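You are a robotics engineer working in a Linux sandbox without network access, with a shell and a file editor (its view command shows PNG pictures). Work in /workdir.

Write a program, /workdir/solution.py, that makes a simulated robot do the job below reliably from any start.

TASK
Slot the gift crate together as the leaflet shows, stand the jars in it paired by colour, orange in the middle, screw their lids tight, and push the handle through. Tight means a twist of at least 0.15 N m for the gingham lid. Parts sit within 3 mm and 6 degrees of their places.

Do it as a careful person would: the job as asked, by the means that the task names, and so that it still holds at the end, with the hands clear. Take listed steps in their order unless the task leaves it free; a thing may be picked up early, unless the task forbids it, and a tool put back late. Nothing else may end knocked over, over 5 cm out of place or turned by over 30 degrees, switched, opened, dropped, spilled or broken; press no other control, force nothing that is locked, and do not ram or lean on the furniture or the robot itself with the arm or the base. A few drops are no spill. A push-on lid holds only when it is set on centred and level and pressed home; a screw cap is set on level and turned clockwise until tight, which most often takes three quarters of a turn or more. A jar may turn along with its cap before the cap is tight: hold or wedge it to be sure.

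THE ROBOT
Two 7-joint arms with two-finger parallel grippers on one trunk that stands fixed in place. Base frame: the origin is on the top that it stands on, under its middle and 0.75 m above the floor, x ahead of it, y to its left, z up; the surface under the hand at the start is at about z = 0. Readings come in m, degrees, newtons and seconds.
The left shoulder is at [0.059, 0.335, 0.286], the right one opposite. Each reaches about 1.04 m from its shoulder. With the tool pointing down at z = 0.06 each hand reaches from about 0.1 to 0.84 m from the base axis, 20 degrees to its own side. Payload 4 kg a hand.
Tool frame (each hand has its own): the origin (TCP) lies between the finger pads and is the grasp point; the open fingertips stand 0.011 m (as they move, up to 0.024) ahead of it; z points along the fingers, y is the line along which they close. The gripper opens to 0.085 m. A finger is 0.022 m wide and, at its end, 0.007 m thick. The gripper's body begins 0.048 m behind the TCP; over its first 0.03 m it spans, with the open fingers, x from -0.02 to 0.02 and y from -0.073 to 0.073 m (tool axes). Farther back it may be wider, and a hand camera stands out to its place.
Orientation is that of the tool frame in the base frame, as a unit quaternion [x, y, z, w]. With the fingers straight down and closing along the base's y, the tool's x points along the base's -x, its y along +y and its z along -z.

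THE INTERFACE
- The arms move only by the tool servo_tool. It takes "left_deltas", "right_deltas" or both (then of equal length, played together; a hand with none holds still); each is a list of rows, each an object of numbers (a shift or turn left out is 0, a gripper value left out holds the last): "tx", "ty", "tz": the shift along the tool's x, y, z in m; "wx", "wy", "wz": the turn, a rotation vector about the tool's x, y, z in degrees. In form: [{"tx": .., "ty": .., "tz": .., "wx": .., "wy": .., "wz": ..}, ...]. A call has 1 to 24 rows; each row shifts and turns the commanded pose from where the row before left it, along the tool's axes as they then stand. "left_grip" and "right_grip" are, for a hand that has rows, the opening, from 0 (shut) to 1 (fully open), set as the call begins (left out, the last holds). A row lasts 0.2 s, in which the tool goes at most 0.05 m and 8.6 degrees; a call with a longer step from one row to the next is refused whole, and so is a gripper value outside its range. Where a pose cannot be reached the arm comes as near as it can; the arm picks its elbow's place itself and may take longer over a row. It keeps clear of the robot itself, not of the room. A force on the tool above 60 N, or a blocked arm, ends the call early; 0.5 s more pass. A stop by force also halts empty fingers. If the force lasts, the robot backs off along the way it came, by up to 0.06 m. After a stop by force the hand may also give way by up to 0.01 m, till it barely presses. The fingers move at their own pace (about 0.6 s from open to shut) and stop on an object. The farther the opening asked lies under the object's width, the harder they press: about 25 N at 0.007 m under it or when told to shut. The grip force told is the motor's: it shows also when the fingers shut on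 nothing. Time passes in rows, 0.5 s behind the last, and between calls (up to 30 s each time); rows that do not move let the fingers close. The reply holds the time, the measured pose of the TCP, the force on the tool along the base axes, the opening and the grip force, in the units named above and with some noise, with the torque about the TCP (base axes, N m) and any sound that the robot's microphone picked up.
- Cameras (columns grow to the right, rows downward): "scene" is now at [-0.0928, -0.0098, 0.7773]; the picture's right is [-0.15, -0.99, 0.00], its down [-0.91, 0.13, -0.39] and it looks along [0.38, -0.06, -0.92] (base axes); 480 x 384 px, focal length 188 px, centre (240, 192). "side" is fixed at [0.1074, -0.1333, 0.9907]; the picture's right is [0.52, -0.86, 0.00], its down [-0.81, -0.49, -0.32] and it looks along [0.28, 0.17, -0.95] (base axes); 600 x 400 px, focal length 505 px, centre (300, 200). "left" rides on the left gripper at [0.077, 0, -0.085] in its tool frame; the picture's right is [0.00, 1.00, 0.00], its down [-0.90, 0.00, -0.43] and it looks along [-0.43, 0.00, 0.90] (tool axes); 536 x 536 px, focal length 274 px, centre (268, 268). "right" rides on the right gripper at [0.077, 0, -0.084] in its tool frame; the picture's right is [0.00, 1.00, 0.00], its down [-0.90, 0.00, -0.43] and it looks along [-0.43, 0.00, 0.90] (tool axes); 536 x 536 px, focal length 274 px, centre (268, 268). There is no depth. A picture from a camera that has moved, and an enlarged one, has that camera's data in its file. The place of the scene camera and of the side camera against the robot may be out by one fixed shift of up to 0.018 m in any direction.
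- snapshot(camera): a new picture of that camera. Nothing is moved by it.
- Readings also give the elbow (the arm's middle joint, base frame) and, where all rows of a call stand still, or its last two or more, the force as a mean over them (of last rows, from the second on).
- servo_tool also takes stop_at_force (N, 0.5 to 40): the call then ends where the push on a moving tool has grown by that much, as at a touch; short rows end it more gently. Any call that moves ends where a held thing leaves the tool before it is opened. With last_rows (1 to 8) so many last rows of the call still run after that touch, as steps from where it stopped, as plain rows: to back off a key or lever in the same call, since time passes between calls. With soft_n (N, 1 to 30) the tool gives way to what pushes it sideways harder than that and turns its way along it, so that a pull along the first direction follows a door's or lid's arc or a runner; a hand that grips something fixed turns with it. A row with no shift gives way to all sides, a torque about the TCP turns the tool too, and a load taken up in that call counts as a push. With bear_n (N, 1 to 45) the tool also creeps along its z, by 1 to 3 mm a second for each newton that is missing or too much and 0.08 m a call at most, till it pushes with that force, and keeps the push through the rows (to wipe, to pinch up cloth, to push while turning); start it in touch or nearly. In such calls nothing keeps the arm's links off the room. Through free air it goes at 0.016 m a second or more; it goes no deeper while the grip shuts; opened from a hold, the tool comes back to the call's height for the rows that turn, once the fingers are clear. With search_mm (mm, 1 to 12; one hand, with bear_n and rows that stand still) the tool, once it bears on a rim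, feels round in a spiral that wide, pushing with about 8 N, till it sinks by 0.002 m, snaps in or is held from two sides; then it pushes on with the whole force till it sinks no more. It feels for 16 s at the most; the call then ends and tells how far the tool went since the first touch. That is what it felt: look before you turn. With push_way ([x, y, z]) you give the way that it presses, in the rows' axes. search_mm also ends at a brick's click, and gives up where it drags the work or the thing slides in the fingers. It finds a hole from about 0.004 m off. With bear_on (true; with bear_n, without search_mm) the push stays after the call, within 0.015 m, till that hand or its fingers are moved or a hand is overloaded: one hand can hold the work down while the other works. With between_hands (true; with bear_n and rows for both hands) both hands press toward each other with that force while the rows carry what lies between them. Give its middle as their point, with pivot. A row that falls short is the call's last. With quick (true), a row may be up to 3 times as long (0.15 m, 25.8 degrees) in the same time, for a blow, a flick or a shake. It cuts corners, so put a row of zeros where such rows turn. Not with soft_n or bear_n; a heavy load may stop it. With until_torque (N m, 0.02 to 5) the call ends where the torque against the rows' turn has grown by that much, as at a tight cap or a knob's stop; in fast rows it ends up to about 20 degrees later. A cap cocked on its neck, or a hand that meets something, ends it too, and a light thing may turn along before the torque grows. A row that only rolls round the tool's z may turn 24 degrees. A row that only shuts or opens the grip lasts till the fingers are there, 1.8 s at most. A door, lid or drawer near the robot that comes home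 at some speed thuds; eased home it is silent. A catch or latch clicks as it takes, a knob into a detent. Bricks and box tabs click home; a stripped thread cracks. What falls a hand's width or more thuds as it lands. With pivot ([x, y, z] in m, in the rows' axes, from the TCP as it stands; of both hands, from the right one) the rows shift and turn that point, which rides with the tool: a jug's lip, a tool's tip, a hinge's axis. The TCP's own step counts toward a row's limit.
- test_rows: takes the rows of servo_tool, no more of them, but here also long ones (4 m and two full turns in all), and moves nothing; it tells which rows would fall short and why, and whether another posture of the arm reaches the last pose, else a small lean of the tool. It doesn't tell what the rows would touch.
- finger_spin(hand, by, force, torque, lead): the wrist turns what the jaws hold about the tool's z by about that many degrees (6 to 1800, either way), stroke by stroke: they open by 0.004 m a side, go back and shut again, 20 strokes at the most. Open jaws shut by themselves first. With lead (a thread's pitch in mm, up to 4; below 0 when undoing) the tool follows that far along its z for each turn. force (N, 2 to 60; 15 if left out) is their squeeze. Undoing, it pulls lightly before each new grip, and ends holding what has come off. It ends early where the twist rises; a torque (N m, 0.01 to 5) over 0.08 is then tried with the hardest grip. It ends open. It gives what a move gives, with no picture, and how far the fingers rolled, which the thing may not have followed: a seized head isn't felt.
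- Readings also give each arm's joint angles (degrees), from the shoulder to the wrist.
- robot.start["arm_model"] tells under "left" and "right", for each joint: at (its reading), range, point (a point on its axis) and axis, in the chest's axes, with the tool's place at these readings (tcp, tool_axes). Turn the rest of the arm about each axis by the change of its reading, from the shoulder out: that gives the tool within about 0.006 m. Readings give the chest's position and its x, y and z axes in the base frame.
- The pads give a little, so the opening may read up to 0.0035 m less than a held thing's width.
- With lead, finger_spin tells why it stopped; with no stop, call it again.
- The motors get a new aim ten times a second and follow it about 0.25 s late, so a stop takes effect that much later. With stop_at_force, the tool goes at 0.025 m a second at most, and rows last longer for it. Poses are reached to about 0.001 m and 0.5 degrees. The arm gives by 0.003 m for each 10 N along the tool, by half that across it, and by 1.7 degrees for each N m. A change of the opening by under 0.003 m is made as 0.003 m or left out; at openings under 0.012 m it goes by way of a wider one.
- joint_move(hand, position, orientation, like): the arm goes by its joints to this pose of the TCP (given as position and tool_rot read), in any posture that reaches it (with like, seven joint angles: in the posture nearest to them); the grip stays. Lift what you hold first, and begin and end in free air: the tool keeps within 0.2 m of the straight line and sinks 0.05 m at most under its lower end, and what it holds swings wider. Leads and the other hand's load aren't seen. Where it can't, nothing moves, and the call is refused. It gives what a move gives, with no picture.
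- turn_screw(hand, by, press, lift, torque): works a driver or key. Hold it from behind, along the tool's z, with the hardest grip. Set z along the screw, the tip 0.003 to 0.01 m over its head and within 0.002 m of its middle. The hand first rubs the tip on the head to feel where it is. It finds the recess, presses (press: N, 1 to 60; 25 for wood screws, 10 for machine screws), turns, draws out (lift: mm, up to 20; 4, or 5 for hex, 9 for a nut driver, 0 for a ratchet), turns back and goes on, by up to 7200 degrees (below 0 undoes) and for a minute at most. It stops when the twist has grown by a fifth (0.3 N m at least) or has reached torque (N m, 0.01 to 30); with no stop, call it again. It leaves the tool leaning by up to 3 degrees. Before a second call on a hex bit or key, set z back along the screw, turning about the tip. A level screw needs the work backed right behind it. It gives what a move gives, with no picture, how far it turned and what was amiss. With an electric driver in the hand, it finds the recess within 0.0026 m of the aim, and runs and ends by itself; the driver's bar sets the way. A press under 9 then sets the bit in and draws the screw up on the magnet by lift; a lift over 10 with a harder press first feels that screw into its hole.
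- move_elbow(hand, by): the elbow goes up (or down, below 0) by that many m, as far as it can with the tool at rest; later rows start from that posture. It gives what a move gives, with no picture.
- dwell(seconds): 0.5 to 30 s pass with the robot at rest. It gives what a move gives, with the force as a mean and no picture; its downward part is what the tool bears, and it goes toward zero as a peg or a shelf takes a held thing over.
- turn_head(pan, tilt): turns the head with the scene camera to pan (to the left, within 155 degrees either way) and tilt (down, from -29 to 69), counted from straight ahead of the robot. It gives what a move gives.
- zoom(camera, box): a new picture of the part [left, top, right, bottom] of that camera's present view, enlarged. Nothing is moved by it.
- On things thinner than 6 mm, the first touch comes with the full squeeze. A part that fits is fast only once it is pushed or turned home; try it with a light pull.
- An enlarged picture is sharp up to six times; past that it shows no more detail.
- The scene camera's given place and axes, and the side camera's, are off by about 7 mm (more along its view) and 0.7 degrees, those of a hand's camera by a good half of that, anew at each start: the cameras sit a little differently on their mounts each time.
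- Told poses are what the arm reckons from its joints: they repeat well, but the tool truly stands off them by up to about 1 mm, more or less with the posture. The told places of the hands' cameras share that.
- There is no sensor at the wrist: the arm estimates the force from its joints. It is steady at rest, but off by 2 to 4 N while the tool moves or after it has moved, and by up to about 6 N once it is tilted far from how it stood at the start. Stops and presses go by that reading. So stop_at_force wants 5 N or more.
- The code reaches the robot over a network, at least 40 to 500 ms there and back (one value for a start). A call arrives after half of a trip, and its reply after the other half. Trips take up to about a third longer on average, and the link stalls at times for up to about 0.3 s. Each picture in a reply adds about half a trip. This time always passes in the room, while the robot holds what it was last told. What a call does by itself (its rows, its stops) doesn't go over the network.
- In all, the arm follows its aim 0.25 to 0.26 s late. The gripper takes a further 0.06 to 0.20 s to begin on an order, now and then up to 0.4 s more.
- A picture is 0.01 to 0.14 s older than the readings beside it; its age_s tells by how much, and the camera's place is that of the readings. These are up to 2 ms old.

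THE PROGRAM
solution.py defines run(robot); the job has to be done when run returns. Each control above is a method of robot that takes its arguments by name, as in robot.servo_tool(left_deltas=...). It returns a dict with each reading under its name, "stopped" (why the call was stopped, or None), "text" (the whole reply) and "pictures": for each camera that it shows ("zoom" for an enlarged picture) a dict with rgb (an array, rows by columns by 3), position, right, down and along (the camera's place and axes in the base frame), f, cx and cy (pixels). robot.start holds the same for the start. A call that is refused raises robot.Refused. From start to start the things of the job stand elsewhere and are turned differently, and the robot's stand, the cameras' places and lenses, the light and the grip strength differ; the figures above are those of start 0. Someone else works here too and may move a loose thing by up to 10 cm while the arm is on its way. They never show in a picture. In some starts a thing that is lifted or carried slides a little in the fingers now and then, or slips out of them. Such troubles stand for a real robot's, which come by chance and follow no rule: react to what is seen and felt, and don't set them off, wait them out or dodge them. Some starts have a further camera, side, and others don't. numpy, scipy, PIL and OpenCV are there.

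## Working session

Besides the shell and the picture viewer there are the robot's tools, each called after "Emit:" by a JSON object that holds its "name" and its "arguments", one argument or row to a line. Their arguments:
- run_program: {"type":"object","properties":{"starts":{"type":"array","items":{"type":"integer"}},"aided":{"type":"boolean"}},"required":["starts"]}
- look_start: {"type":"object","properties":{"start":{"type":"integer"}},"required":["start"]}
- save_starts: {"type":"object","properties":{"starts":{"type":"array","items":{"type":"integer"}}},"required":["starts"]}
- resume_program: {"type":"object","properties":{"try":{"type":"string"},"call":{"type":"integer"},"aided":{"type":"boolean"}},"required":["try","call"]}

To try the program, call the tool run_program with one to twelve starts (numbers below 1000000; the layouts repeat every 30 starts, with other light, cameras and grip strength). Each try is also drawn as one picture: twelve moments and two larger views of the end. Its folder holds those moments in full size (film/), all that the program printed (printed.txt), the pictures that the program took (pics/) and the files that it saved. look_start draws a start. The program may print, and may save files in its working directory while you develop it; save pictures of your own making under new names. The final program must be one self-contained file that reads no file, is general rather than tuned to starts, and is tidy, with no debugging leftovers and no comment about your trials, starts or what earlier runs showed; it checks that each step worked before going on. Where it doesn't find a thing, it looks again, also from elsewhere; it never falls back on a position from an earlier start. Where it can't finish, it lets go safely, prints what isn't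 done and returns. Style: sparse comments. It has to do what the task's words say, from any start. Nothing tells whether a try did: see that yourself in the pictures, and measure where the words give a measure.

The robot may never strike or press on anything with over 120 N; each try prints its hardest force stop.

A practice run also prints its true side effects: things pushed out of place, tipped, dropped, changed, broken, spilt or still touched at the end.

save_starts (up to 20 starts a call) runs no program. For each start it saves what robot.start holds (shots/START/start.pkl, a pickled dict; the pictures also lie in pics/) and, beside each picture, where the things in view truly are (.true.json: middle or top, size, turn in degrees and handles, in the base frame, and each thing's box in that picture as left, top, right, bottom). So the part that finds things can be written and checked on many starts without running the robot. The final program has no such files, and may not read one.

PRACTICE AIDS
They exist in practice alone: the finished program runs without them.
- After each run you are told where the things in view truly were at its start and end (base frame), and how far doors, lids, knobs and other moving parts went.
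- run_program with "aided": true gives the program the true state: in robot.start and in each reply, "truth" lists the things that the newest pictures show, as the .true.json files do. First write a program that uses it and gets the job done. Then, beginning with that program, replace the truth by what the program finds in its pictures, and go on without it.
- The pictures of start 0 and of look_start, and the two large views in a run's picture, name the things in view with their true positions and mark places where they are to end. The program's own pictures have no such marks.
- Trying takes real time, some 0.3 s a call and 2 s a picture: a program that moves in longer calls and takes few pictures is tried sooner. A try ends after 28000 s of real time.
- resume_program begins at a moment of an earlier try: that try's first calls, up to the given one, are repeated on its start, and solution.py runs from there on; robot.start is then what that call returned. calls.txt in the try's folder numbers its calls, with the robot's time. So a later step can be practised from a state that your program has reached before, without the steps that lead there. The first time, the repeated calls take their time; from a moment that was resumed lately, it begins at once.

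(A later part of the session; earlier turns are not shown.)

```bash
cd /workdir; cat src/e_plan.py; cat src/z_debug.py; cat tools/build.py tools/ed.py tools/off.py tools/cases.py tools/rum.py tools/stock.py
```

```text
# ---------------------------------------------------------------- grasps

class Grasp:
    """The tool's pose G in a thing's frame, the width held, and the opening to come in with."""

    def __init__(self, G, width, play, cost):
        self.G, self.width, self.cost = G, width, cost
        self.entry, self.release = width + play, max(width + min(play, 6 * MM), 0.016)


def pinches(point, closing, approach, width, play, cost, leans=(0,)):
    """Grasps whose fingertips reach a point; when they lean, their leading corner does. Sizes in mm."""
    for lean in leans:
        z = spin(np.multiply(closing, np.radians(lean))) @ approach
        for y in (np.array(closing), np.negative(closing)):
            x = np.cross(y, z)
            origin = np.multiply(point, MM) - z * tip_reach(width * MM) - x * 0.011 * np.sign(round(x @ approach, 6))
            yield Grasp(pose(origin, np.c_[x, y, z]), width * MM, play * MM, cost + (lean / 20) ** 2)


def plate_grasps(plate):
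    half, top = plate.length / 2 / MM, plate.height / 2 / MM
    depth = min(26, 2 * top - 16)
    for x in np.arange(-(half // 7) + 2, half // 7 - 1) * 7:
        for way in (1, -1):
            pad = np.array([(x + a, 0, way * (top - b)) for a in range(-10, 11, 2) for b in np.linspace(1, depth, 7)]) * MM
            cover = np.mean(plate.distance(pad) < 0)
            if cover > 0.55:
                cost = (x / 30) ** 2 + 6 * (1 - cover)
                yield from pinches((x, 0, way * (top - depth)), (0, 1, 0), (0, 0, -way), 8, 14, cost, (0, -12, 12, -24, 24))
                yield from pinches((x, 0, way * (top - depth)), (0, 1, 0), (0, 0, -way), 8, 8, cost + 4)
            if top < 35 and abs(x) < 50:
                for play, cost in ((12, 0), (6, 3)):
                    yield from pinches((x, -2.3 * way, 0), (0, 0, 1), (0, -way, 0), 2 * top, play, cost + (x / 40) ** 2, (0, -20, 20, -35, 35))
    for way in (1, -1):
        if plate is END:
            yield from pinches((0, -2.3 * way, -63.5), (1, 0, 0), (0, -way, 0), 40, 12, 4, (0,))
            for x in (-65, 65):
                yield from pinches((x, -2.3 * way, -33), (0, 0, 1), (0, -way, 0), 38, 10, 2, (0, 20 * way * np.sign(x)))
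        for x, z, width in {SHORT: [(27.75, -1, 46.5), (-27.75, -1, 46.5)],
                            LONG: [(55.75, 1, 46.5), (-55.75, 1, 46.5), (0, 1, 47)]}.get(plate, ()):
            yield from pinches((x, -0.8 * way, z * 8.7), (1, 0, 0), (0, -way, 0), width, 2.6, 12, (35 * way * z,))


@lru_cache(None)
def grasps(model):
    if isinstance(model, Plate):
        return list(plate_grasps(model))
    found = []
    if model is HANDLE:
        for end in (-1, 1):
            for depth, cost in ((9, 0), (4.3, 2)):
                found += pinches((-depth, 0, end * 94.5), (0, 1, 0), (-1, 0, 0), 12, 14, cost)
        return found
    for closing in ring(1, 0, 24)[:12]:
        for play, cost in ((14, 0), (7, 3)):
            depth, width = (16.5, 36) if model is JAR else (0.5, 42)
            found += pinches((0, 0, depth), closing, (0, 0, -1), width, play, cost)
            for lean in (9, 18, 27, 38, 50):
                lower = min(lean / 9, 2) if model is JAR else min(lean / 6, 4.5)
                found += pinches((0, 0, depth - lower), closing, (0, 0, -1), width, play, cost + 6, (-lean, lean))
    return found


class Planner:
    """Chooses arms and grasps for taking a thing and bringing it to one of its goal poses."""

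    def __init__(self, room, thing, goals, views=(), failures=(), before=None, steepest=None):
        self.room, self.thing, self.goals, self.views, self.failures = room, thing, goals, views, failures
        self.obstacles = room.fixtures + [other for other in room.things if other is not thing]
        self.before, self.known, self.steepest = before, {}, steepest or (24 if thing.model is JAR else 35)

    def effort(self, arm, tool, steepest=60):
        if angle_between(tool[:3, 2], -UP) > steepest:
            return np.inf
        stance = arm.stance_for(tool)
        if not arm.reaches(stance, 0):
            return np.inf
        failed = sum(17 * close_to(where, tool, 0.012, 25) + 3 * close_to(where, tool, 0.05, 181) for who, where in self.failures if who is arm)
        return ((angle_between(tool[:3, 2], -UP) / 14) ** 2 + 4 * max(0, 1 - arm.yaw_room(stance) / 30)
                + 15 * max(0, -arm.side * stance[1]) + 8 * (not arm.reaches(stance, 0.008)) + failed)

    def crowding(self, tool, *openings):
        key = (*(tool[:3].ravel() * 3000).round(), *openings)
            self.known[key] = 0.0
            for other in self.obstacles:
                room = min(gap(hand(opening), tool, other.model, other.T, 8 * MM) for opening in openings)
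                self.known[key] += (4 - room / (2 * MM)) ** 2 if room > 0.3 * MM else np.inf
                if np.isinf(self.known[key]):
                    break

    def taking(self, arm, grasp, exact):
        tool = self.thing.T @ grasp.G
        cost = grasp.cost + self.effort(arm, tool)
        if self.before:
            cost += 6 * (arm is not self.before[0]) + 2 * (not close_to(tool, self.before[1], 1, 9))
        if exact and cost < np.inf:
            tips = box((-0.012, 0, 0.012), np.outer((-1, 1), grasp.entry / 2 + np.array([0, 0.004, 0.009])).ravel(),
                       [tip_reach(grasp.width) - 0.003])
            cost += self.crowding(tool, grasp.entry, grasp.width) + 40 * self.room.unswept(apply(tool, tips), self.views)
        return cost

    def placing(self, arm, grasp, exact, G=None):
        """The cost of the best goal for this grasp, and that goal."""
        best = np.inf, None
        for goal in self.goals:
            tool = goal @ (grasp.G if G is None else G)
            cost = self.effort(arm, tool, self.steepest)
            if exact and cost < best[0]:
                cost += self.crowding(tool, grasp.release)
            if cost < best[0]:
                best = cost, goal
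        return best

    def partner(self, arm, grasp, G):
        """The best grasp for the other hand to take over with, while this one holds the thing at G."""
        def cost(second, exact):
            spread = angle_between(G[:3, 2], second.G[:3, 2])
            if not 65 < spread < 135:
                return np.inf
            total = second.cost + (self.placing(arm.other, second, exact)[0] if second.G[2, 2] < -0.9 else np.inf)
            if exact and total < np.inf:
                room = gap(hand(grasp.entry), G, hand(second.entry), second.G, 0.02)
                total += (10 - room / (2 * MM)) ** 2 / 4 if room > 7 * MM else np.inf
            return total
        return cheapest(grasps(self.thing.model), cost)

    def choose(self, arms):
        """An arm and a grasp to take the thing with: straight to its goal, else by a change of hands, else to set it down."""
        def direct(option, exact):
            cost = taken(option, exact)
            return cost + self.placing(*option, exact)[0] if cost < np.inf else cost

        def handed(option, exact):
            cost = taken(option, exact)
            return cost + self.partner(*option, option[1].G)[0] if exact and cost < np.inf else cost

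        def taken(option, exact):
            return self.taking(*option, exact)

        options = [(arm, grasp) for arm in arms for grasp in grasps(self.thing.model)]
        for cost, most in ((direct, 200), (handed, 25), (taken, 50)):
            if cost is not handed or self.thing.T[2, 2] < 0.7 or isinstance(self.thing.model, Plate):
                total, option = cheapest(options, cost, most)
                if option:
                    trace('plan', cost.__name__, self.thing.model.name, total, option[0].name, option[0].stance_for(self.thing.T @ option[1].G), option[1].entry)  # dbg
                    return option
        raise Trouble(f'the {self.thing.model.name} is out of the fingers\' reach')


def cheapest(options, cost, most=200):
    """The option of least exact cost. The rough cost is never more than the exact one."""
    best, tested = (np.inf, None), 0
    for rough, option in sorted(((cost(option, False), option) for option in options), key=lambda entry: entry[0]):
        if rough >= best[0] or tested >= most:
            break
        exact = cost(option, True)
        tested += exact < np.inf
        if exact < best[0]:
            best = exact, option
    return best


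import builtins, time, pickle, os, resource
cv2.setNumThreads(1)
np.set_printoptions(precision=4, suppress=True, linewidth=200)
STATE = dict(calls=0, truth=[], t=0, looks=[], t0=time.time(), job=None)
MODELS = {m.name: m for m in (BASE, END, SIDE, LONG, SHORT, JAR, LID, HANDLE)}
def fmt(a):
    if isinstance(a, (float, np.floating)): return '%.4g' % a
    if isinstance(a, np.ndarray) and a.shape == (4, 4): return '%s y%.2f' % ((a[:3, 3] * 1000).round(1), heading(a[:3, 0]))
    if isinstance(a, (tuple, list)): return '(' + ' '.join(map(fmt, a)) + ')'
    return str(a)
def trace(*a):
    with open('log.txt', 'a') as f: builtins.print('%d %.0f' % (STATE['calls'], STATE['t']), *map(fmt, a), file=f)
def heard(reply, why):
    sounds = [l for l in reply['text'].split('\n') if 'sound' in l or 'heard' in l or 'microphone' in l]
    if sounds or why: trace('  ..', (why or '')[:100], sounds or '', [l[:200] for l in reply['text'].split('\n') if 'out of reach' in l] or '')
def drift(arm, path, options):
    with open('drift.txt', 'a') as f: builtins.print(STATE['calls'], arm.name[0], 'H' if arm.held else '-', len(path) - 1, '%.0f' % (1000 * np.linalg.norm(path[0][:3] - path[-1][:3])), list(options), ((arm.measured(arm.stance[3]) - arm.stance) * [1e3, 1e3, 1e3, 1, 1, 1]).round(1), arm.joints.round(), file=f)
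def looked(arm, view, reply):
    drift(arm, [arm.stance], {'look': 1})
    STATE['looks'].append(dict(call=STATE['calls'], arm=arm.name, tool=view.tool, opening=view.opening, other=(arm.other.opening, arm.other.tool),
        held=arm.held and (arm.held.model.name, arm.in_hand), truth=reply.get('truth'), things=dump(STATE['job'].room) if STATE['job'].room else None))
def dump(room):
    return dict(frame=room.frame, things=[(t.model.name, t.T, t.score, t.jam, t.seat) for t in room.things])
def compare(tag, thing):
    c = [t for t in STATE['truth'] if thing.model.name in t['name']]
    if not c: return trace(tag, thing.model.name, thing.T, 'tilt %.1f' % angle_between(thing.T[:3, 2], UP))
    t = min(c, key=lambda t: np.linalg.norm(t['centre'] - thing.place))
    if np.linalg.norm(t['centre'] - thing.place) > 0.03: return trace(tag, thing.model.name, thing.T, 'tilt %.1f' % angle_between(thing.T[:3, 2], UP))
    trace(tag, thing.model.name, 'err', ((thing.place - t['centre']) * 1000).round(1), 'true', np.array(t['centre']), 'yaw %.1f/%s' % (heading(thing.T[:3, 0]), t['yaw']), 'tilt %.1f/%s' % (angle_between(thing.T[:3, 2], UP), t.get('tilt')))
def save(job):
    pickle.dump(dict(drops=STATE.get('drops'), looks=STATE['looks'], mounts={a.name: (a.mount.error, a.mount.gain) for a in job.arms}), open('looks.pkl', 'wb'))
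def checkpoint(job, step):
    r = job.room; k = job.steps.index(step) if step else len(job.steps)
    STATE['dropped'] = 0
    trace('=== step', k, step and step.name, 'real %.0f' % (time.time() - STATE['t0']))
    pickle.dump(dict(calls=STATE['calls'], room=dump(r), done=[s.thing and r.things.index(s.thing) for s in job.steps],
        rest={n: getattr(r, n) for n in ('centre', 'half', 'tray', 'tray_half')}, fixtures=[(f.model.pieces, f.T) for f in r.fixtures],
        arms=[(a.stance, a.mount.error, a.mount.gain, a.camera) for a in job.arms]), open('state%d.pkl' % k, 'wb'))
    save(job)
def restore(job):
    STATE['job'] = job
    if not RESUME: return False
    d = pickle.load(open(RESUME, 'rb')); STATE['calls'] = d['calls']
    r = job.room = Room.__new__(Room); r.__dict__.update(d['rest']); r.frame = d['room']['frame']; r.things = []
    r.fixtures = [Thing(Solid(p), T) for p, T in d['fixtures']]; r.leaflet = r.fixtures[2] if len(r.fixtures) > 2 else None
    for name, T, score, jam, seat in d['room']['things']:
        t = Thing(MODELS[name], T, score); t.jam, t.seat = jam, seat; r.things.append(t)
    for s, k in zip(job.steps, d['done']): s.thing = k and r.things[k]; s.done = bool(k)
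    for a, (stance, error, gain, camera) in zip(job.arms, d['arms']):
        a.stance, a.mount.error, a.mount.gain, a.camera, a.looks = stance, error, gain, camera, 1 if '016' in RESUME else 15
    return True
def finish(job):
    save(job); trace('=== end real %.0f' % (time.time() - STATE['t0']), 'cpu %.0f' % time.process_time(), 'MB', resource.getrusage(resource.RUSAGE_SELF).ru_maxrss // 1024)
def dropping(robot, k):
    """Test aid: open the fingers in mid carry now and then."""
    arm = next((a for a in STATE['job'].arms if a.held and a.name + '_deltas' in k), None) if STATE['job'] else None
    if arm is None or 'stop_at_force' in k or arm.name + '_grip' in k or arm.other.held: return None
    rng = STATE.setdefault('rng', np.random.default_rng(int(abs(robot.start['left_position'][0]) * 1e4) + SEED))
    if STATE.get('carry') is not arm.grasp or STATE.get('carried') is not arm.held or STATE.get('tries') != arm.held.tries:
        STATE['carry'], STATE['carried'], STATE['tries'] = arm.grasp, arm.held, arm.held.tries
        chance = DROP.get(arm.held.model.name, 0) * STATE.get('armed', 1) * (STATE.get('dropped', 0) < 1)
        STATE['left'] = (rng.integers(3, 6) if rng.random() < 0.25 else rng.integers(6, 26)) if rng.random() < chance else 1e9
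    rows = k[arm.name + '_deltas']
    if STATE['left'] > len(rows):
        STATE['left'] -= len(rows); return None
    n, key = max(int(STATE['left']), 1), arm.name + '_deltas'
    STATE['left'] = 1e9; STATE['calls'] += 3; STATE['dropped'] = STATE.get('dropped', 0) + 1
    lean = rng.normal(0, 3, 2) * (n > 2 or arm.held.place[2] > 0.09)
    reply = robot.servo_tool(**{key: rows[:n] + [dict(wx=float(np.clip(lean[0], -5, 5)), wy=float(np.clip(lean[1], -5, 5)))] * (3 if n < 22 else 0)})
    arm.read(reply); trace('DROPPING', arm.held.model.name, arm.held.T, 'tilt %.0f' % angle_between(arm.held.T[:3, 2], UP))
    STATE.setdefault('drops', []).append(dict(call=STATE['calls'], name=arm.held.model.name, jam=arm.held.jam, T=arm.held.T))
    robot.servo_tool(**{key: (rows[n:n + 2] + [{}] * 4)[:4], arm.name + '_grip': float(min((arm.opening + 0.007) / 0.085, 1))})
    reply = dict(robot.servo_tool(**{key: [{}] * 2, arm.name + '_grip': 0.0}))
    reply['stopped'] = 'the held thing left the tool (forced)'
    return reply
def gather(job):
    restore(job); job.get_bearings(); STATE['armed'] = 0
    built = [7, 7, 4, 2, 7, 0][int(abs(job.robot.start['left_position'][0]) * 1e4) % 6]
    order = job.steps[:built] + job.steps[built:7] + [job.steps[k] for k in (19, 7, 13, 9, 14, 11, 15, 8, 16, 10, 17)][:11 if built == 7 else 5]
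    for k, step in enumerate(order):
        checkpoint(job, step); STATE['dropped'] = 0
        if k < built:
            job.carry_out(step); continue
        STATE['armed'] = 1
        try:
            arm = job.fetch(step, 0)
            for _ in range(3):
                job.travel(arm, arm.stance_for(pose([*(job.room.frame @ step.seat)[:2, 3], 0.2], arm.tool[:3, :3])))
                job.travel(arm, arm.park)
        except (Trouble, job.robot.Refused) as trouble:
            trace('TROUBLE', trouble); job.rise()
        if job.lost is not None:
            place, job.lost = job.lost, None
            try: job.look_about(place, 0, slanted=True)
            except Trouble as trouble: trace('TROUBLE', trouble); job.rise()
    checkpoint(job, None)
class Spy:
    def __init__(self, robot):
        self.robot, self.start, self.Refused = robot, dict(robot.start), robot.Refused
        if RESUME: self.start['pictures'] = pickle.load(open('/workdir/shots/0/start.pkl', 'rb'))['pictures']
    def __getattr__(self, name):
        def call(**k):
            reply = dropping(self.robot, k) if name == 'servo_tool' and DROP else None
            if reply is None:
                STATE['calls'] += 1
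                reply = getattr(self.robot, name)(**k)
            STATE['truth'] = reply.get('truth') or STATE['truth']; STATE['t'] = reply.get('time_s', STATE['t'])
            return reply
        return call
plain_run = run
def run(robot):
    if GATHER: Job.work = gather
    try:
        plain_run(Spy(robot))
    except Exception:
        import traceback; trace(traceback.format_exc()); save(STATE['job']); raise
"""build.py dev [resume state file] | final"""
import sys, glob, re, os
text=''.join(open(f).read() for f in sorted(glob.glob('/workdir/src/[a-y]_*.py')))
if sys.argv[1]=='dev':
    text+=open('/workdir/src/z_debug.py').read()+'RESUME = %r\n'%(('/workdir/'+sys.argv[2]) if len(sys.argv)>2 else None)
    text+='DROP = %s\nGATHER = %s\nSEED = %s\n'%(os.environ.get('DROP','{}'),os.environ.get('GATHER','0'),os.environ.get('SEED','0'))
else:
    lines=[l for l in text.split('\n') if not l.endswith('# dbg')]
    text='\n'.join(l[4:-len('  # dedent')] if l.endswith('# dedent') else l for l in lines)
compile(text,'solution.py','exec')
open('/workdir/solution.py','w').write(text); print(len(text.split('\n')),'lines')
def sub(f,a,b,n=1):
    f='/workdir/src/'+f
    s=open(f).read(); assert s.count(a)>=1,(f,a); assert n==0 or s.count(a)==1,('many',f,a); open(f,'w').write(s.replace(a,b))
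import sys,time; sys.path.insert(0,'tools'); sys.path.insert(0,'.')
import solution as S, det, dev, pickle, numpy as np
from solution import *
from dev import draw, draw_solid, mont, load, truth
S.trace=lambda *a: print(*map(S.fmt,a))
for name in ('View','Mount'): setattr(dev,name,getattr(S,name))
for n in ('find_base','calibrate','Room'): setattr(det,n,getattr(S,n))
class Rb: pass
def survey_job(s):
    views,room=det.setup(f'runs/012_start{s}')
    rb=Rb(); rb.start=pickle.load(open(f'shots/{s%30}/start.pkl','rb'))
    job=Job(rb); job.room=room
    for a in job.arms: a.stance=a.park; a.tool=frame_of(a.park)
    return job,views
def replay(run):
    d=pickle.load(open(run+'/looks.pkl','rb')); mounts={}
    for n,(e,g) in d['mounts'].items(): mounts[n]=S.Mount(); mounts[n].error,mounts[n].gain=e,g
    import glob; out=[]
    files={n:sorted(f for f in glob.glob(f'{run}/pics/*_{n}.png') if not f.endswith(f'/000_{n}.png')) for n in mounts}
    for n in files: files[n].sort(key=lambda f:int(f.split('/')[-1].split('_')[0]))
    for n in files:
        k=sum(l['arm']==n for l in d['looks']); files[n]=files[n][len(files[n])-k:] if 'end real' in open(run+'/log.txt').read() else files[n]
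    for l in d['looks']:
        f=files[l['arm']].pop(0)
        v=S.View(load(f),mounts[l['arm']],l['tool'],l['opening'],[(hand(l['other'][0]),l['other'][1])]); v.info=l; v.file=f; v.call=l['call']; out.append(v)
    return out
class R(Room):
    def __init__(s,d,state=None):
        s.frame=d['frame']; s.things=[]
        if state:
            st=pickle.load(open(state,'rb')); s.__dict__.update(st['rest'])
            s.fixtures=[Thing(Solid(p),T) for p,T in st['fixtures']]; s.leaflet=s.fixtures[2] if len(s.fixtures)>2 else None
        for name,T,score,jam,seat in d['things']:
            t=Thing(S.MODELS[name],T,score); t.jam,t.seat=jam,seat; s.things.append(t)
from PIL import Image
def crop(v,centre,half=45,k=5,marks=()):
    c=np.round(v.project(np.asarray(centre))).astype(int); im=cv2.copyMakeBorder(v.rgb.astype(np.uint8),300,300,300,300,0)
    im=cv2.resize(im[300+c[1]-half:300+c[1]+half,300+c[0]-half:300+c[0]+half],None,fx=k,fy=k,interpolation=cv2.INTER_CUBIC)
    for pts,col in marks:
        for p in (v.project(pts)-c+half+0.5)*k-0.5: cv2.circle(im,(int(round(p[0])),int(round(p[1]))),1,col,-1)
    return im
def sheet(ims,n=4,path='v/m.png'):
    ims=list(ims); ims+=[ims[0]*0]*(-len(ims)%n)
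    Image.fromarray(np.vstack([np.hstack(ims[i:i+n]) for i in range(0,len(ims),n)])).save(path)
def job_at(run, call, state=None):
    """A job with the room as it was at the last look up to this call."""
    import glob
    vs=replay(run); v=[v for v in vs if v.call<=call][-1]
    rb=Rb(); rb.start=pickle.load(open('shots/0/start.pkl','rb'))
    job=Job(rb); job.room=R(v.info['things'], state or run+'/state0.pkl')
    for a in job.arms:
        a.stance=a.park; a.tool=frame_of(a.park); a.mount=next(w.mount for w in vs if w.info['arm']==a.name)
        if a.name==v.info['arm']:
            a.tool=v.tool; a.opening=v.opening; a.stance=a.stance_for(v.tool)
            if v.info['held']:
                a.in_hand=v.info['held'][1]; a.held=min(job.room.things,key=lambda t:np.linalg.norm(t.place-(v.tool@a.in_hand)[:3,3]))
        else: a.opening,a.tool=v.info['other']; a.stance=a.stance_for(a.tool)
    return job,[w for w in vs if w.call<=call]
"""Drop cases: the views taken after each drop."""
from off import *
import glob, functools, os
@functools.lru_cache(2)
def views_of(run): return replay(run)
def cases(runs):
    out=[]
    for run in runs:
        d=pickle.load(open(run+'/looks.pkl','rb')); marks=[int(l.split()[0]) for l in open(run+'/log.txt') if '=== step' in l or '=== end' in l]
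        for x in d['drops'] or []:
            end=min([m for m in marks if m>x['call']]+[1e9])
            calls=[l['call'] for l in d['looks'] if x['call']<l['call']<=end]
            out.append(dict(x,run=run,calls=calls))
    return out
def case_views(c): return [v for v in views_of(c['run']) if v.call in c['calls']]
def case_truth(c):
    vs=case_views(c); before=[v for v in views_of(c['run']) if v.call<c['call']]
    now={}
    for v in vs:
        for t in v.info['truth'] or []:
            if c['name'] in t['name'] and (not c['jam'] or c['jam'] in t['name']): now[tuple(np.round(t['centre'],3))]=t
    known=[T[:3,3] for n,T,s,j,seat in vs[0].info['things']['things'] if n==c['name']] if vs else []
    return [t for t in now.values() if all(np.linalg.norm(t['centre']-k)>0.012 for k in known)]
if __name__=='__main__':
    for k,c in enumerate(cases(sorted(glob.glob(sys.argv[1])))):
        print(k,c['run'][5:],c['call'],c['name'],c['T'][:3,3].round(2),len(c['calls']),[(np.round(t['centre'],3).tolist(),t.get('tilt')) for t in case_truth(c)])
"""rum.py tag start... : the any-attitude search on the drop cases of these starts, in order; finds are kept as known"""
from cases import *
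S.trace=lambda *a: None
cs=cases(sorted(glob.glob(os.environ.get('RUNS','runs/034*'))))
OLD={}
for f in glob.glob('v/rum_*.pkl'): OLD.update(pickle.load(open(f,'rb')))
ims=[]; extra={}; out={}
for k,c in enumerate(cs):
    if c['run'].split('start')[1] not in sys.argv[2:]: continue
    vs=case_views(c)[-7:]; tr=case_truth(c)
    if len(vs)<4: continue
    room=R(vs[0].info['things'],c['run']+'/state0.pkl'); t0=time.time()
    for t in extra.setdefault(c['run'],[]):
        if np.linalg.norm(t.place-c['T'][:3,3]*[1,1,0])>0.25 or (seen:=room.measure(t.model,t.T,vs,enough=0.6)).score>0.55 and not setattr(t,'T',seen.T): room.things.append(t)
    if os.environ.get('ONLY') and c['name'] not in os.environ['ONLY'] and str(k) not in os.environ['ONLY'].split():
        found=[]
        for n,T,sc,jam in OLD.get(k,[]): f=Thing(S.MODELS[n],T,sc); f.jam=jam; found.append(f)
        extra[c['run']]=[t for t in room.things if t in extra[c['run']]]+[f for f in found if f.score>0.65]; out[k]=OLD.get(k,[]); continue
    found=room.rummage(S.MODELS[c['name']],vs,c['T'][:3,3])
    def note(f):
        t=min(tr,key=lambda t:np.linalg.norm(t['centre']-f.place),default=None)
        return '%.2f %s tilt %.0f'%(f.score,f.jam or '',angle_between(f.T[:3,2],UP))+(' d%.0f/%s'%(1000*np.linalg.norm(t['centre']-f.place),t.get('tilt')) if t else '')
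    print(k,c['name'],c['jam'] or '','%.0fs'%(time.time()-t0),' | '.join(map(note,found[:3])),flush=True)
    extra[c['run']]=[t for t in room.things if t in extra[c['run']]]+[f for f in found if f.score>0.65]
    out[k]=[(f.model.name,f.T,f.score,f.jam) for f in found]
    for f in found[:1]:
        v=best_views(vs[-4:],f.place[None],1)[0]; h=int(f.model.reach*1250)+15
        im=crop(v,f.place,h,120/h,[(looks_of(f.model,f.T,[v]).edges(v,f.T)[0],(0,255,0))]).copy(); im=cv2.resize(im,(200,200)); cv2.putText(im,'%d %.2f'%(k,f.score),(4,16),0,0.6,(255,255,0),2); ims.append(im)
sheet(ims,8,'v/rum_%s.png'%sys.argv[1]); pickle.dump(out,open('v/rum_%s.pkl'%sys.argv[1],'wb'))
"""stock.py run... : take_stock on the survey views of a run"""
from off import *
S.trace=lambda *a: None
for run in sys.argv[1:]:
    s=int(run.split('start')[1]); t0=time.time()
    if '012' in run:
        views,room=det.setup(run)
    else:
        st=pickle.load(open(run+'/state0.pkl','rb')); views=[v for v in replay(run) if v.call<=st['calls']]
        room=R(st['room'],run+'/state0.pkl'); room.things=room.things[:1]
    rb=Rb(); rb.start=pickle.load(open('shots/0/start.pkl','rb')); job=Job(rb); job.room=room
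    doubts=job.take_stock(views); tr=truth(s); out=[]
    for th in room.things[1:]:
        if th.model is not LID:
            d=min(np.linalg.norm(x['centre']-th.place) for x in tr if th.model.name in x['name'])
            if d>0.004 or th.score<0.7: out.append('%s %s %.2f d%.0f'%(th.model.name,th.place.round(3),th.score,d*1000))
    print('==',run,len(room.things)-1,out,'doubts',[(t.model.name,t.place.round(3),round(float(t.score),2)) for t in doubts],'%.0fs'%(time.time()-t0))
```

```bash
cd /workdir; sed -n 1,420p src/f_job.py
```

```text
# ---------------------------------------------------------------- the job

class Step:
    """A part's seat in the crate's frame and the way there: offsets x, y, z in mm and a yaw. The first is for looking."""

    def __init__(self, name, model, place, yaw=0, via=(), jam=None):
        self.name, self.model, self.via, self.jam = name, model, np.array(via, float), jam
        self.seat = pose(np.multiply(place, MM), rot('z', yaw))
        self.thing, self.turned, self.stalls, self.done = None, 0.0, 0, False


def leaflet_steps():
    cells = [(x, y, jam) for y, jam in ((56, 'cherry'), (0, 'apricot'), (-56, 'grape')) for x in (28, -28)]
    return [*(Step('end', END, (0, y, 73), 0, [(0, 0, 28, 0)]) for y in (-84, 84)),
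            *(Step('side', SIDE, (x, 0, 40), 90, [(0, 0, 50, 0)]) for x in (-56, 56)),
            Step('long divider', LONG, (0, 0, 36), 90, [(0, 0, 52, 35), (0, 0, 42, 22), (0, 0, 6, 20), (0, 0, 6, 0)]),
            *(Step('short divider', SHORT, (0, y, 36), 0, [(0, 0, 50, 0)]) for y in (-28, 28)),
            *(Step(jam + ' jar', JAR, (x, y, 47), 0, [(0, -y / 5, 64, 0), (0, 0, 58, 0)], jam) for x, y, jam in cells),
            *(Step(jam + ' lid', LID, (x, y, 73.5), 0, [(0, -y / 5, 35, 0), (0, 0, 14, 0)]) for x, y, jam in cells),
            Step('handle', HANDLE, (0, 0, 121))]


class Strokes:
    """A hand that turns a lid on its jar, stroke by stroke between two yaws, and follows the lid by its checks."""

    def __init__(self, room, arm, step, low, high):
        self.room, self.arm, self.step, self.lid, self.low, self.high = room, arm, step, step.thing, low, high

    def above(self, yaw, rise):
        return np.r_[self.lid.place + UP * (tip_reach(LID_WIDTH) + rise), yaw, 0, 0]

    def rise(self, angle):
        """How the lid moves along the thread when it turns anticlockwise by an angle."""
        turned = self.step.turned
        return UP * LEAD / 360 * (min(turned, THREAD) - min(turned - angle, THREAD)) * (not self.step.stalls)

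    def follow(self, expected):
        """See how far the lid has turned."""
        view, near = self.arm.look(free=False), self.room.nearby(LID, self.lid.T, [self.lid])
        angle = weave(view, self.lid.T @ pose(R=rot('z', expected)), near)
        if angle is None or not -3.5 * MM < self.arm.opening - LID_WIDTH < 2 * MM:
            raise Trouble('the lid is not between the fingers')
        went = expected + angle
        self.lid.seat = shifted(self.lid.seat, self.rise(went), rot('z', went))
        self.lid.T, self.step.turned = self.room.frame @ self.lid.seat, self.step.turned - went
        return went

    def take_hold(self, yaw):
        self.arm.move(self.above(yaw, 0.045), self.above(yaw, 0.02), step=0.02, opening=LID_WIDTH + 0.009)
        if self.arm.feel(self.above(yaw, 0)) and self.arm.tool[2, 3] > self.above(yaw, 1 * MM)[2]:
            raise Trouble('the fingers do not get round the lid')
        self.arm.shut()

    def leave(self):
        self.arm.let_go(LID_RELEASE)
        self.arm.move(*[self.arm.backed(0.045)] * 3, step=0.02)

    def stroke(self, by):
        """Turn anticlockwise by so many degrees at most. Returns how far the fingers and the lid went."""
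        arm = self.arm
        first, last = (self.low, self.high) if by > 0 else (self.high, self.low)
        if abs(last - arm.stance[3]) < min(abs(by), 6):
            arm.let_go(LID_RELEASE)
            arm.move(*[np.r_[arm.stance[:3], first, 0, 0]] * 2)
            arm.shut()
        by = np.sign(by) * min(abs(by), abs(last - arm.stance[3]))
        arm.move(*[arm.stance + np.r_[self.rise(by), by, 0, 0]] * 3, turn=5)
        went = self.follow(by / 2)
        trace('stroke', by, went, self.step.turned, arm.opening, 'twist', arm.twist); compare('stroke', self.lid)  # dbg
        return by, went

    def turn(self, by):
        for _ in range(12):
            by -= self.stroke(by)[1]
            if abs(by) < 2:
                return

    def twist(self):
        """The twist on the lid, measured as what the reading loses when the fingers open."""
        holding = self.arm.twist
        self.arm.let_go(LID_RELEASE)
        twist = holding - self.arm.twist
        trace('twist', twist)  # dbg
        self.arm.shut()
        return twist

    def screw(self):
        """Turn clockwise, near the end in short turns, till the twist is well over what counts as tight."""
        step, lag, firmest = self.step, 0.0, 0.0
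        for _ in range(45):
            moved, went = self.stroke(-7 if lag else -max(THREAD + 19 - step.turned, 7))
            lag = lag + went - moved if went - moved > 2.5 else 0.0
            if lag > 4 or step.turned > THREAD + 22:
                firmest = max(firmest, self.twist())
            if firmest > TIGHT + 0.08 or lag > 24:
                break
        else:
            raise Trouble('the lid does not get tight')
        if step.turned < THREAD - 30:
            self.turn(step.turned + 30)
            self.arm.move(self.arm.backed(5 * MM), step=0.005)
            self.arm.feel(self.arm.backed(-7 * MM), force=5.5)
            step.turned, self.lid.seat[2, 3] = 0.0, step.seat[2, 3]
            raise Trouble('the lid was cocked on its neck')
        if firmest < TIGHT + 0.02:
            raise Trouble('the fingers slip before the lid is tight')
        step.stalls += 1


class Threading:
    """A hand that holds the handle by one end and feeds it through both holes, while the other hand sights its tip."""

    def __init__(self, job, arm, seat):
        self.job, self.room, self.arm, self.handle, self.seat = job, job.room, arm, arm.held, seat
        self.tip = np.array([0, 0, -np.sign(arm.grasp.G[2, 3]) * HANDLE.height / 2])
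        self.way = unit(seat[:3, :3] @ self.tip)
        self.near, self.far = sorted((step.thing for step in job.steps if step.model is END), key=lambda end: end.seat[:3, 3] @ self.way)

    def stance(self, short, rise=0.0):
        return self.arm.stance_for(self.room.frame @ shifted(self.seat, UP * rise - self.way * short) @ inverse(self.arm.in_hand))

    def depth(self, end):
        """How far the tip is past the face by which it enters an end."""
        return (apply(self.handle.T, self.tip) - end.place) @ self.room.frame[:3, :3] @ self.way + END.thickness / 2

    def ahead(self, distance):
        return self.arm.stance + np.r_[unit(self.handle.T[:3, :3] @ self.tip) * distance, 0, 0, 0]

    def hole_in(self, view, end):
        T, score = best_fit(END, end.T, [view], (3, 3, 3, 2, 0.5, 0.5), self.room.others(end), end.T[:3, :3], 0.7)
        trace('end', score, (apply(T, END.hole) - apply(end.T, END.hole)) * 1000)  # dbg
        if score < 0.45:
            raise Trouble('the crate\'s end is not to be seen')
        return apply(T, END.hole)

    def watch(self, end, turn=0):
        """Bring the free hand over an end, on the side of it that is nearer or, with a turn, on the other."""
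        free = self.arm.other
        yaws = sorted(heading(self.room.frame[:3, 0]) + np.array([0, 180]), key=lambda yaw: abs(wrap(yaw - free.stance[3] - turn)))
        return self.job.view_of(free, apply(end.T, END.hole), yaws, 0.19, -5, -8)

    def sight(self, end):
        """Note how the handle lies against this end's hole, as seen from both sides."""
        views = []
        for turn in (0, 180):
            view = self.watch(end, turn)
            view.move(pose(apply(end.T, END.hole) - self.hole_in(view, end)))
            views.append(view)
        before = self.handle.T
        T, score = best_fit(HANDLE, before, views, (2, 2, 3, 1.6, 1.6, 0), self.room.others(self.handle), before[:3, :3], 0.7)
        trace('tip', score, (apply(T, self.tip) - apply(before, self.tip)) * 1000); compare('handle', Thing(HANDLE, T))  # dbg
        if score < 0.4:
            raise Trouble('the handle is not to be seen')
        self.handle.T, self.arm.in_hand = T, inverse(self.arm.tool) @ T

    def aim_at(self, end):
        """Set the tip before the hole; for the far one by swinging the handle about the near one."""
        for _ in range(4):
            self.sight(end)
            tip, pivot, hole = apply(self.handle.T, self.tip), apply(self.near.T, END.hole), apply(end.T, END.hole)
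            if end is self.near:
                goal, miss = self.stance(0.18), np.cross(hole - tip, self.room.frame[:3, 1])
            else:
                turn = np.cross(unit(tip - pivot), unit(hole - pivot))
                goal = self.arm.stance_for(pose(pivot, spin(turn)) @ pose(-pivot) @ frame_of(self.ahead(-3.5 * MM - self.depth(end))))
                miss = turn * 0.16
            self.arm.move(goal, goal, goal, step=0.005)
            trace('miss', miss * 1000, self.depth(end))  # dbg
            if np.linalg.norm(miss) < 1 * MM:
                return

    def enter(self, end):
        """Push the tip through an end. If it catches, the force rises or the end gives way."""
        for _ in range(4):
            self.aim_at(end)
            before = self.hole_in(self.arm.other.look(), end)
            caught = self.arm.feel(self.ahead(12 * MM - self.depth(end)), force=6)
            view = self.arm.other.look()
            self.job.find_crate(view)
            pushed = np.linalg.norm(self.hole_in(view, end) - before)
            trace('entered', caught, pushed, self.depth(end)); compare('entered', self.handle)  # dbg
            if pushed < 3 * MM and (not caught or self.depth(end) > 9 * MM):
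                return
            self.arm.move(self.ahead(-8 * MM - self.depth(end)), step=0.005)
        raise Trouble('the handle catches')

    def pass_holes(self):
        self.job.find_crate(self.watch(self.near))
        self.enter(self.near)
        self.watch(self.far)
        if self.arm.feel(self.ahead(-8 * MM - self.depth(self.far)), force=10):
            raise Trouble('the handle sticks')
        self.enter(self.far)
        self.job.park(self.arm.other)

    def draw_out(self):
        free = self.arm.other
        free.attempt(free.backed(0.06))
        if self.arm.holds():
            self.arm.attempt(self.ahead(-max(self.depth(self.near) + 0.02, 0)), step=0.01)
        self.job.park(free)


class Job:
    def __init__(self, robot):
        self.robot = robot
        self.arms = left, right = Arm(robot, 'left'), Arm(robot, 'right')
        left.other, right.other = right, left
        self.steps, self.room, self.failures, self.lost, self.searches = leaflet_steps(), None, [], None, 0

    def work(self):
        if not restore(self):  # dbg
            self.get_bearings()  # dedent
        for step in self.steps:
            if step.done: continue  # dbg
            checkpoint(self, step)  # dbg
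            self.carry_out(step)
        checkpoint(self, None)  # dbg
        self.inspect()

    # Moving about

    def clearance(self, arm, stance, opening=None, but=()):
        tool = frame_of(stance)
        moving = [(hand(arm.opening if opening is None else opening), tool)]
        moving += [(arm.held.model, tool @ arm.in_hand)] if arm.held and arm.held not in but else []
        around = self.room.others(arm.held, *but) + [(thing.model, thing.T) for thing in self.room.fixtures]
        around.append((hand(arm.other.opening), arm.other.tool))
        return min(gap(*one, *other, 0.02) for one in moving for other in around)

    def travel(self, arm, goal, opening=None):
        """Go to a stance, by way of the parking place if the arm has to be unwound."""
        why = None if arm.wound_up() else arm.attempt(*self.route(arm, goal, opening), opening=opening)
        if arm.wound_up():
            arm.attempt(*self.route(arm, arm.park, opening), opening=opening)
            arm.unwind()
            why = arm.attempt(*self.route(arm, goal, opening))
        if why == 'out of reach':
            arm.raise_elbow()
            why = arm.attempt(*self.route(arm, goal, opening))
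        arm.check(why)

    def route(self, arm, goal, opening):
        """The way to a stance, as high up as it takes to pass everything."""
        start, widest = arm.stance, max(arm.opening, opening or 0)

        def through(stances):
            stances = arm.line(stances, 0.04, 8.4)[1:-1]
            return arm.line([*(arm.eased(stance) if min(np.abs(stance - end)[:3].max() for end in (start, goal)) > 0.02 else stance
                               for stance in stances), goal], 0.04, 8.4)[1:]

        path = through(arm.arc(start, goal))
        if self.room:
            need = max(0.9 * min(self.clearance(arm, stance, widest) for stance in (start, goal)), 6 * MM)
            for height in np.arange(max(start[2], goal[2]), 0.42, 0.025):
                if all(self.clearance(arm, stance, widest) > need for stance in path):
                    break
                up, over = (np.r_[stance[:2], height, stance[3:]] for stance in (start, goal))
                path = through([up, up, *arm.arc(up, over), over, goal])
        return [*path, goal]

    def park(self, arm):
        if not arm.parked():
            self.travel(arm, arm.park)

    def hover(self, arm, goal, opening):
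        """The nearest free stance from which the hand can go straight to the goal."""
        stances = [arm.backed(distance, goal) for distance in np.arange(0.06, 0.2, 0.015)]
        return next((stance for stance in stances if self.clearance(arm, stance, opening) > 0.012), stances[-1])

    def vantage(self, arm, target, yaws, distance=0.2, pitch=0, high=15):
        for lean, extra in ((0, 0), (0, 0.04), (20, 0), (0, 0.08), (-15, 0.04), (20, 0.08), (0, 0.14), (35, 0.08)):
            for yaw in yaws:
                stance = arm.aim(target, distance + extra, yaw, pitch + lean, high)
                if arm.reaches(stance) and not arm.cramped(stance) and (not self.room or self.clearance(arm, stance) > 0.018):
                    return stance
        return None

    def view_of(self, arm, target, yaws, distance=0.2, pitch=0, high=15):
        stance = self.vantage(arm, target, yaws, distance, pitch, high)
        if stance is None:
            raise Trouble('no place to look from')
        self.travel(arm, stance)
        return arm.look()

    # Looking round

    def get_bearings(self):
        for arm in self.arms:
            self.travel(arm, arm.park, 0.085)
        views, base = [], self.spot_base()
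        for arm in self.arms:
            self.park(arm.other)
            own = []
            for turn in (0, 35):
                for yaw, pitch, beside in ((10, 0, -0.09), (10, 0, 0.09), (90, 0, 0), (170, 15, 0.09), (170, -15, -0.09), (250, 0, 0)):
                    yaw = arm.side * (yaw - turn)
                    own.append(self.view_of(arm, base[:3, 3] + rot('z', yaw)[:, 1] * beside * arm.side, [yaw], 0.28, pitch))
                found, score = calibrate(own, base)
                trace('calibrated', arm.name, score, found[:3, 3], arm.mount.error[:3, 3])  # dbg
                if score > 0.7:
                    break
                base = self.spot_base(arm)
            else:
                raise Trouble(f'the {arm.name} camera could not be calibrated')
            base = found
            views += own + self.scan(arm, base[:3, 3], 0)
        self.room = Room(views, base)
        self.take_stock(views)

    def spot_base(self, arm=None):
        arm = arm or self.arms[0]
        for x, y, yaw in ((0.32, 0, 90), (0.32, 0, 180), (0.42, 0.1, 10), (0.3, -0.1, 140)):
            view = self.view_of(arm, np.array([x, y, MAT]), [arm.side * yaw], 0.34)
            base, score = find_base(view, (x, y), (0.25, 0.25))
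            if score > 0.65:
                return base
        raise Trouble('the crate\'s base is not to be seen')

    def scan(self, arm, middle, turn):
        """Pictures of this arm's half of the table."""
        sights = ((0.19, 0.08, 200, 0), (0.16, 0.25, 180, 10), (-0.04, 0.27, 180, -5), (0.08, 0.27, 90, 10), (0.02, 0.3, 20, -10))
        views = []
        for x, y, yaw, pitch in sights:
            stance = arm.eased(arm.aim(np.array([middle[0] + x, middle[1] + y * arm.side, MAT]), 0.34, (yaw + turn) * arm.side, pitch))
            if arm.reaches(stance):
                self.travel(arm, stance, 0.085)
                views.append(arm.look())
        return views

    def take_stock(self, views):
        """Add the things that the room lacks, and return doubtful finds. A part of a long plate can pass for a shorter one."""
        kinds, doubts = [END, SIDE, HANDLE, LONG, SHORT, JAR, LID], []
        for thorough, (rank, model) in product((False, True), enumerate(kinds)):
            missing = sum(step.model is model for step in self.steps) - sum(thing.model is model for thing in self.room.things)
            if missing and not (thorough and model in (END, JAR, LID)):
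                shorter = [thing for thing in self.room.things if thing.seat is None and thing.model in kinds[rank + 1:5]]
                found = self.room.search(model, views, missing, but=shorter, thorough=thorough)
                sure = [thing for thing in found[:missing] if thing.score > SURE]
                doubts = [thing for thing in doubts if thing.model is not model] + found[len(sure):]
                self.room.things = [thing for thing in self.room.things if thing not in shorter or not any(map(thing.overlaps, sure))] + sure
        trace('stock', [(t.model.name, t.jam, t.place.round(3), round(t.score, 2)) for t in self.room.things if t.seat is None])  # dbg
        return doubts

    def look_about(self, place, turn, distance=0.28, slanted=False):
        """Pictures of a place from several sides."""
        arm = self.arms[int(place[1] < 0)]
        self.park(arm.other)
        target = np.r_[place[:2], MAT]
        sights = [(arm.side * (yaw + turn), 0) for yaw in (30, 120, 210)]
        sights += [(heading(target - arm.shoulder) + arm.side * (yaw + turn / 3), -20) for yaw in (290, 205, 115, 30)] * slanted
        stances = [self.vantage(arm, target, [yaw], distance, pitch) for yaw, pitch in sights]
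        views = []
        for stance in (stance for stance in stances if stance is not None):
            self.travel(arm, stance, 0.085)
            views.append(arm.look())
        return views

    def find(self, step):
        """The loose things that suit a step; looks for them if none is known."""
        def suited(things):
            return [thing for thing in things if thing.model is step.model and thing.jam == step.jam and thing.seat is None]

        if self.lost is not None:
            place, self.lost = self.lost, None
            self.take_stock(self.look_about(place, 0))
        if not suited(self.room.things):
            turn, self.searches = (0, 45, -45, 20)[self.searches % 4], self.searches + 1
            views = self.look_about(self.room.frame[:3, 3], turn)
            for arm in self.arms:
                self.park(arm.other)
                views += self.scan(arm, self.room.frame[:3, 3], turn)
            for doubt in suited(self.take_stock(views)):
                if not suited(self.room.things):
                    self.take_stock(self.look_about(doubt.place, turn, 0.21))
        if not suited(self.room.things):
            raise Trouble(f'no {step.name} is to be found')
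        return suited(self.room.things)

    def find_crate(self, view):
        if not self.room.track_crate([view]):
            raise Trouble('the crate is not where it was')

    # Taking

    def goals(self, step):
        if step.model is HANDLE:
            return [self.room.frame @ step.seat @ pose([0, -way * 0.007, 0], rot('z', -90 * way) @ rot('y', -90)) @ pose(R=turn)
                    for way in (1, -1) for turn in (np.eye(3), rot('x', 180))]
        return [self.room.frame @ step.seat @ pose(R=turn) for turn in step.model.turns]

    def plan(self, step, thing, views=(), before=None):
        for _ in range(6):
            arm, grasp = Planner(self.room, thing, self.goals(step), views, self.failures, before).choose(self.arms)
            self.park(arm.other)
            goal = arm.stance_for(thing.T @ grasp.G)
            hover = self.hover(arm, goal, grasp.entry)
            if arm.can_follow([*self.route(arm, hover, grasp.entry), goal]):
                return arm, grasp, hover
            self.failures.append((arm, frame_of(goal)))
        raise Trouble(f'the {step.name} is out of reach')

    def fetch(self, step, attempt):
        """Take a part for this step, looking at it closely first."""
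        thing = min(self.find(step), key=lambda thing: thing.tries + (thing.score < 0.62))
        thing.tries += 1
        arm, grasp, hover = self.plan(step, thing)
        views = []
        for _ in range(7):
            if not views or views[-1].mount is not arm.mount:
                views = [self.view_of(arm, thing.place, hover[3] + np.r_[np.roll([70, -70, 110, -110, 35, -35], -attempt), 0])]
            elif len(views) > 1 and close_to(frame_of(hover), frame_of(arm.stance), 0.02, 16):
                break
            else:
                self.travel(arm, hover, grasp.entry)
                views.append(arm.look())
            before = thing.T
            if not self.room.track(thing, views[-3:]):
```

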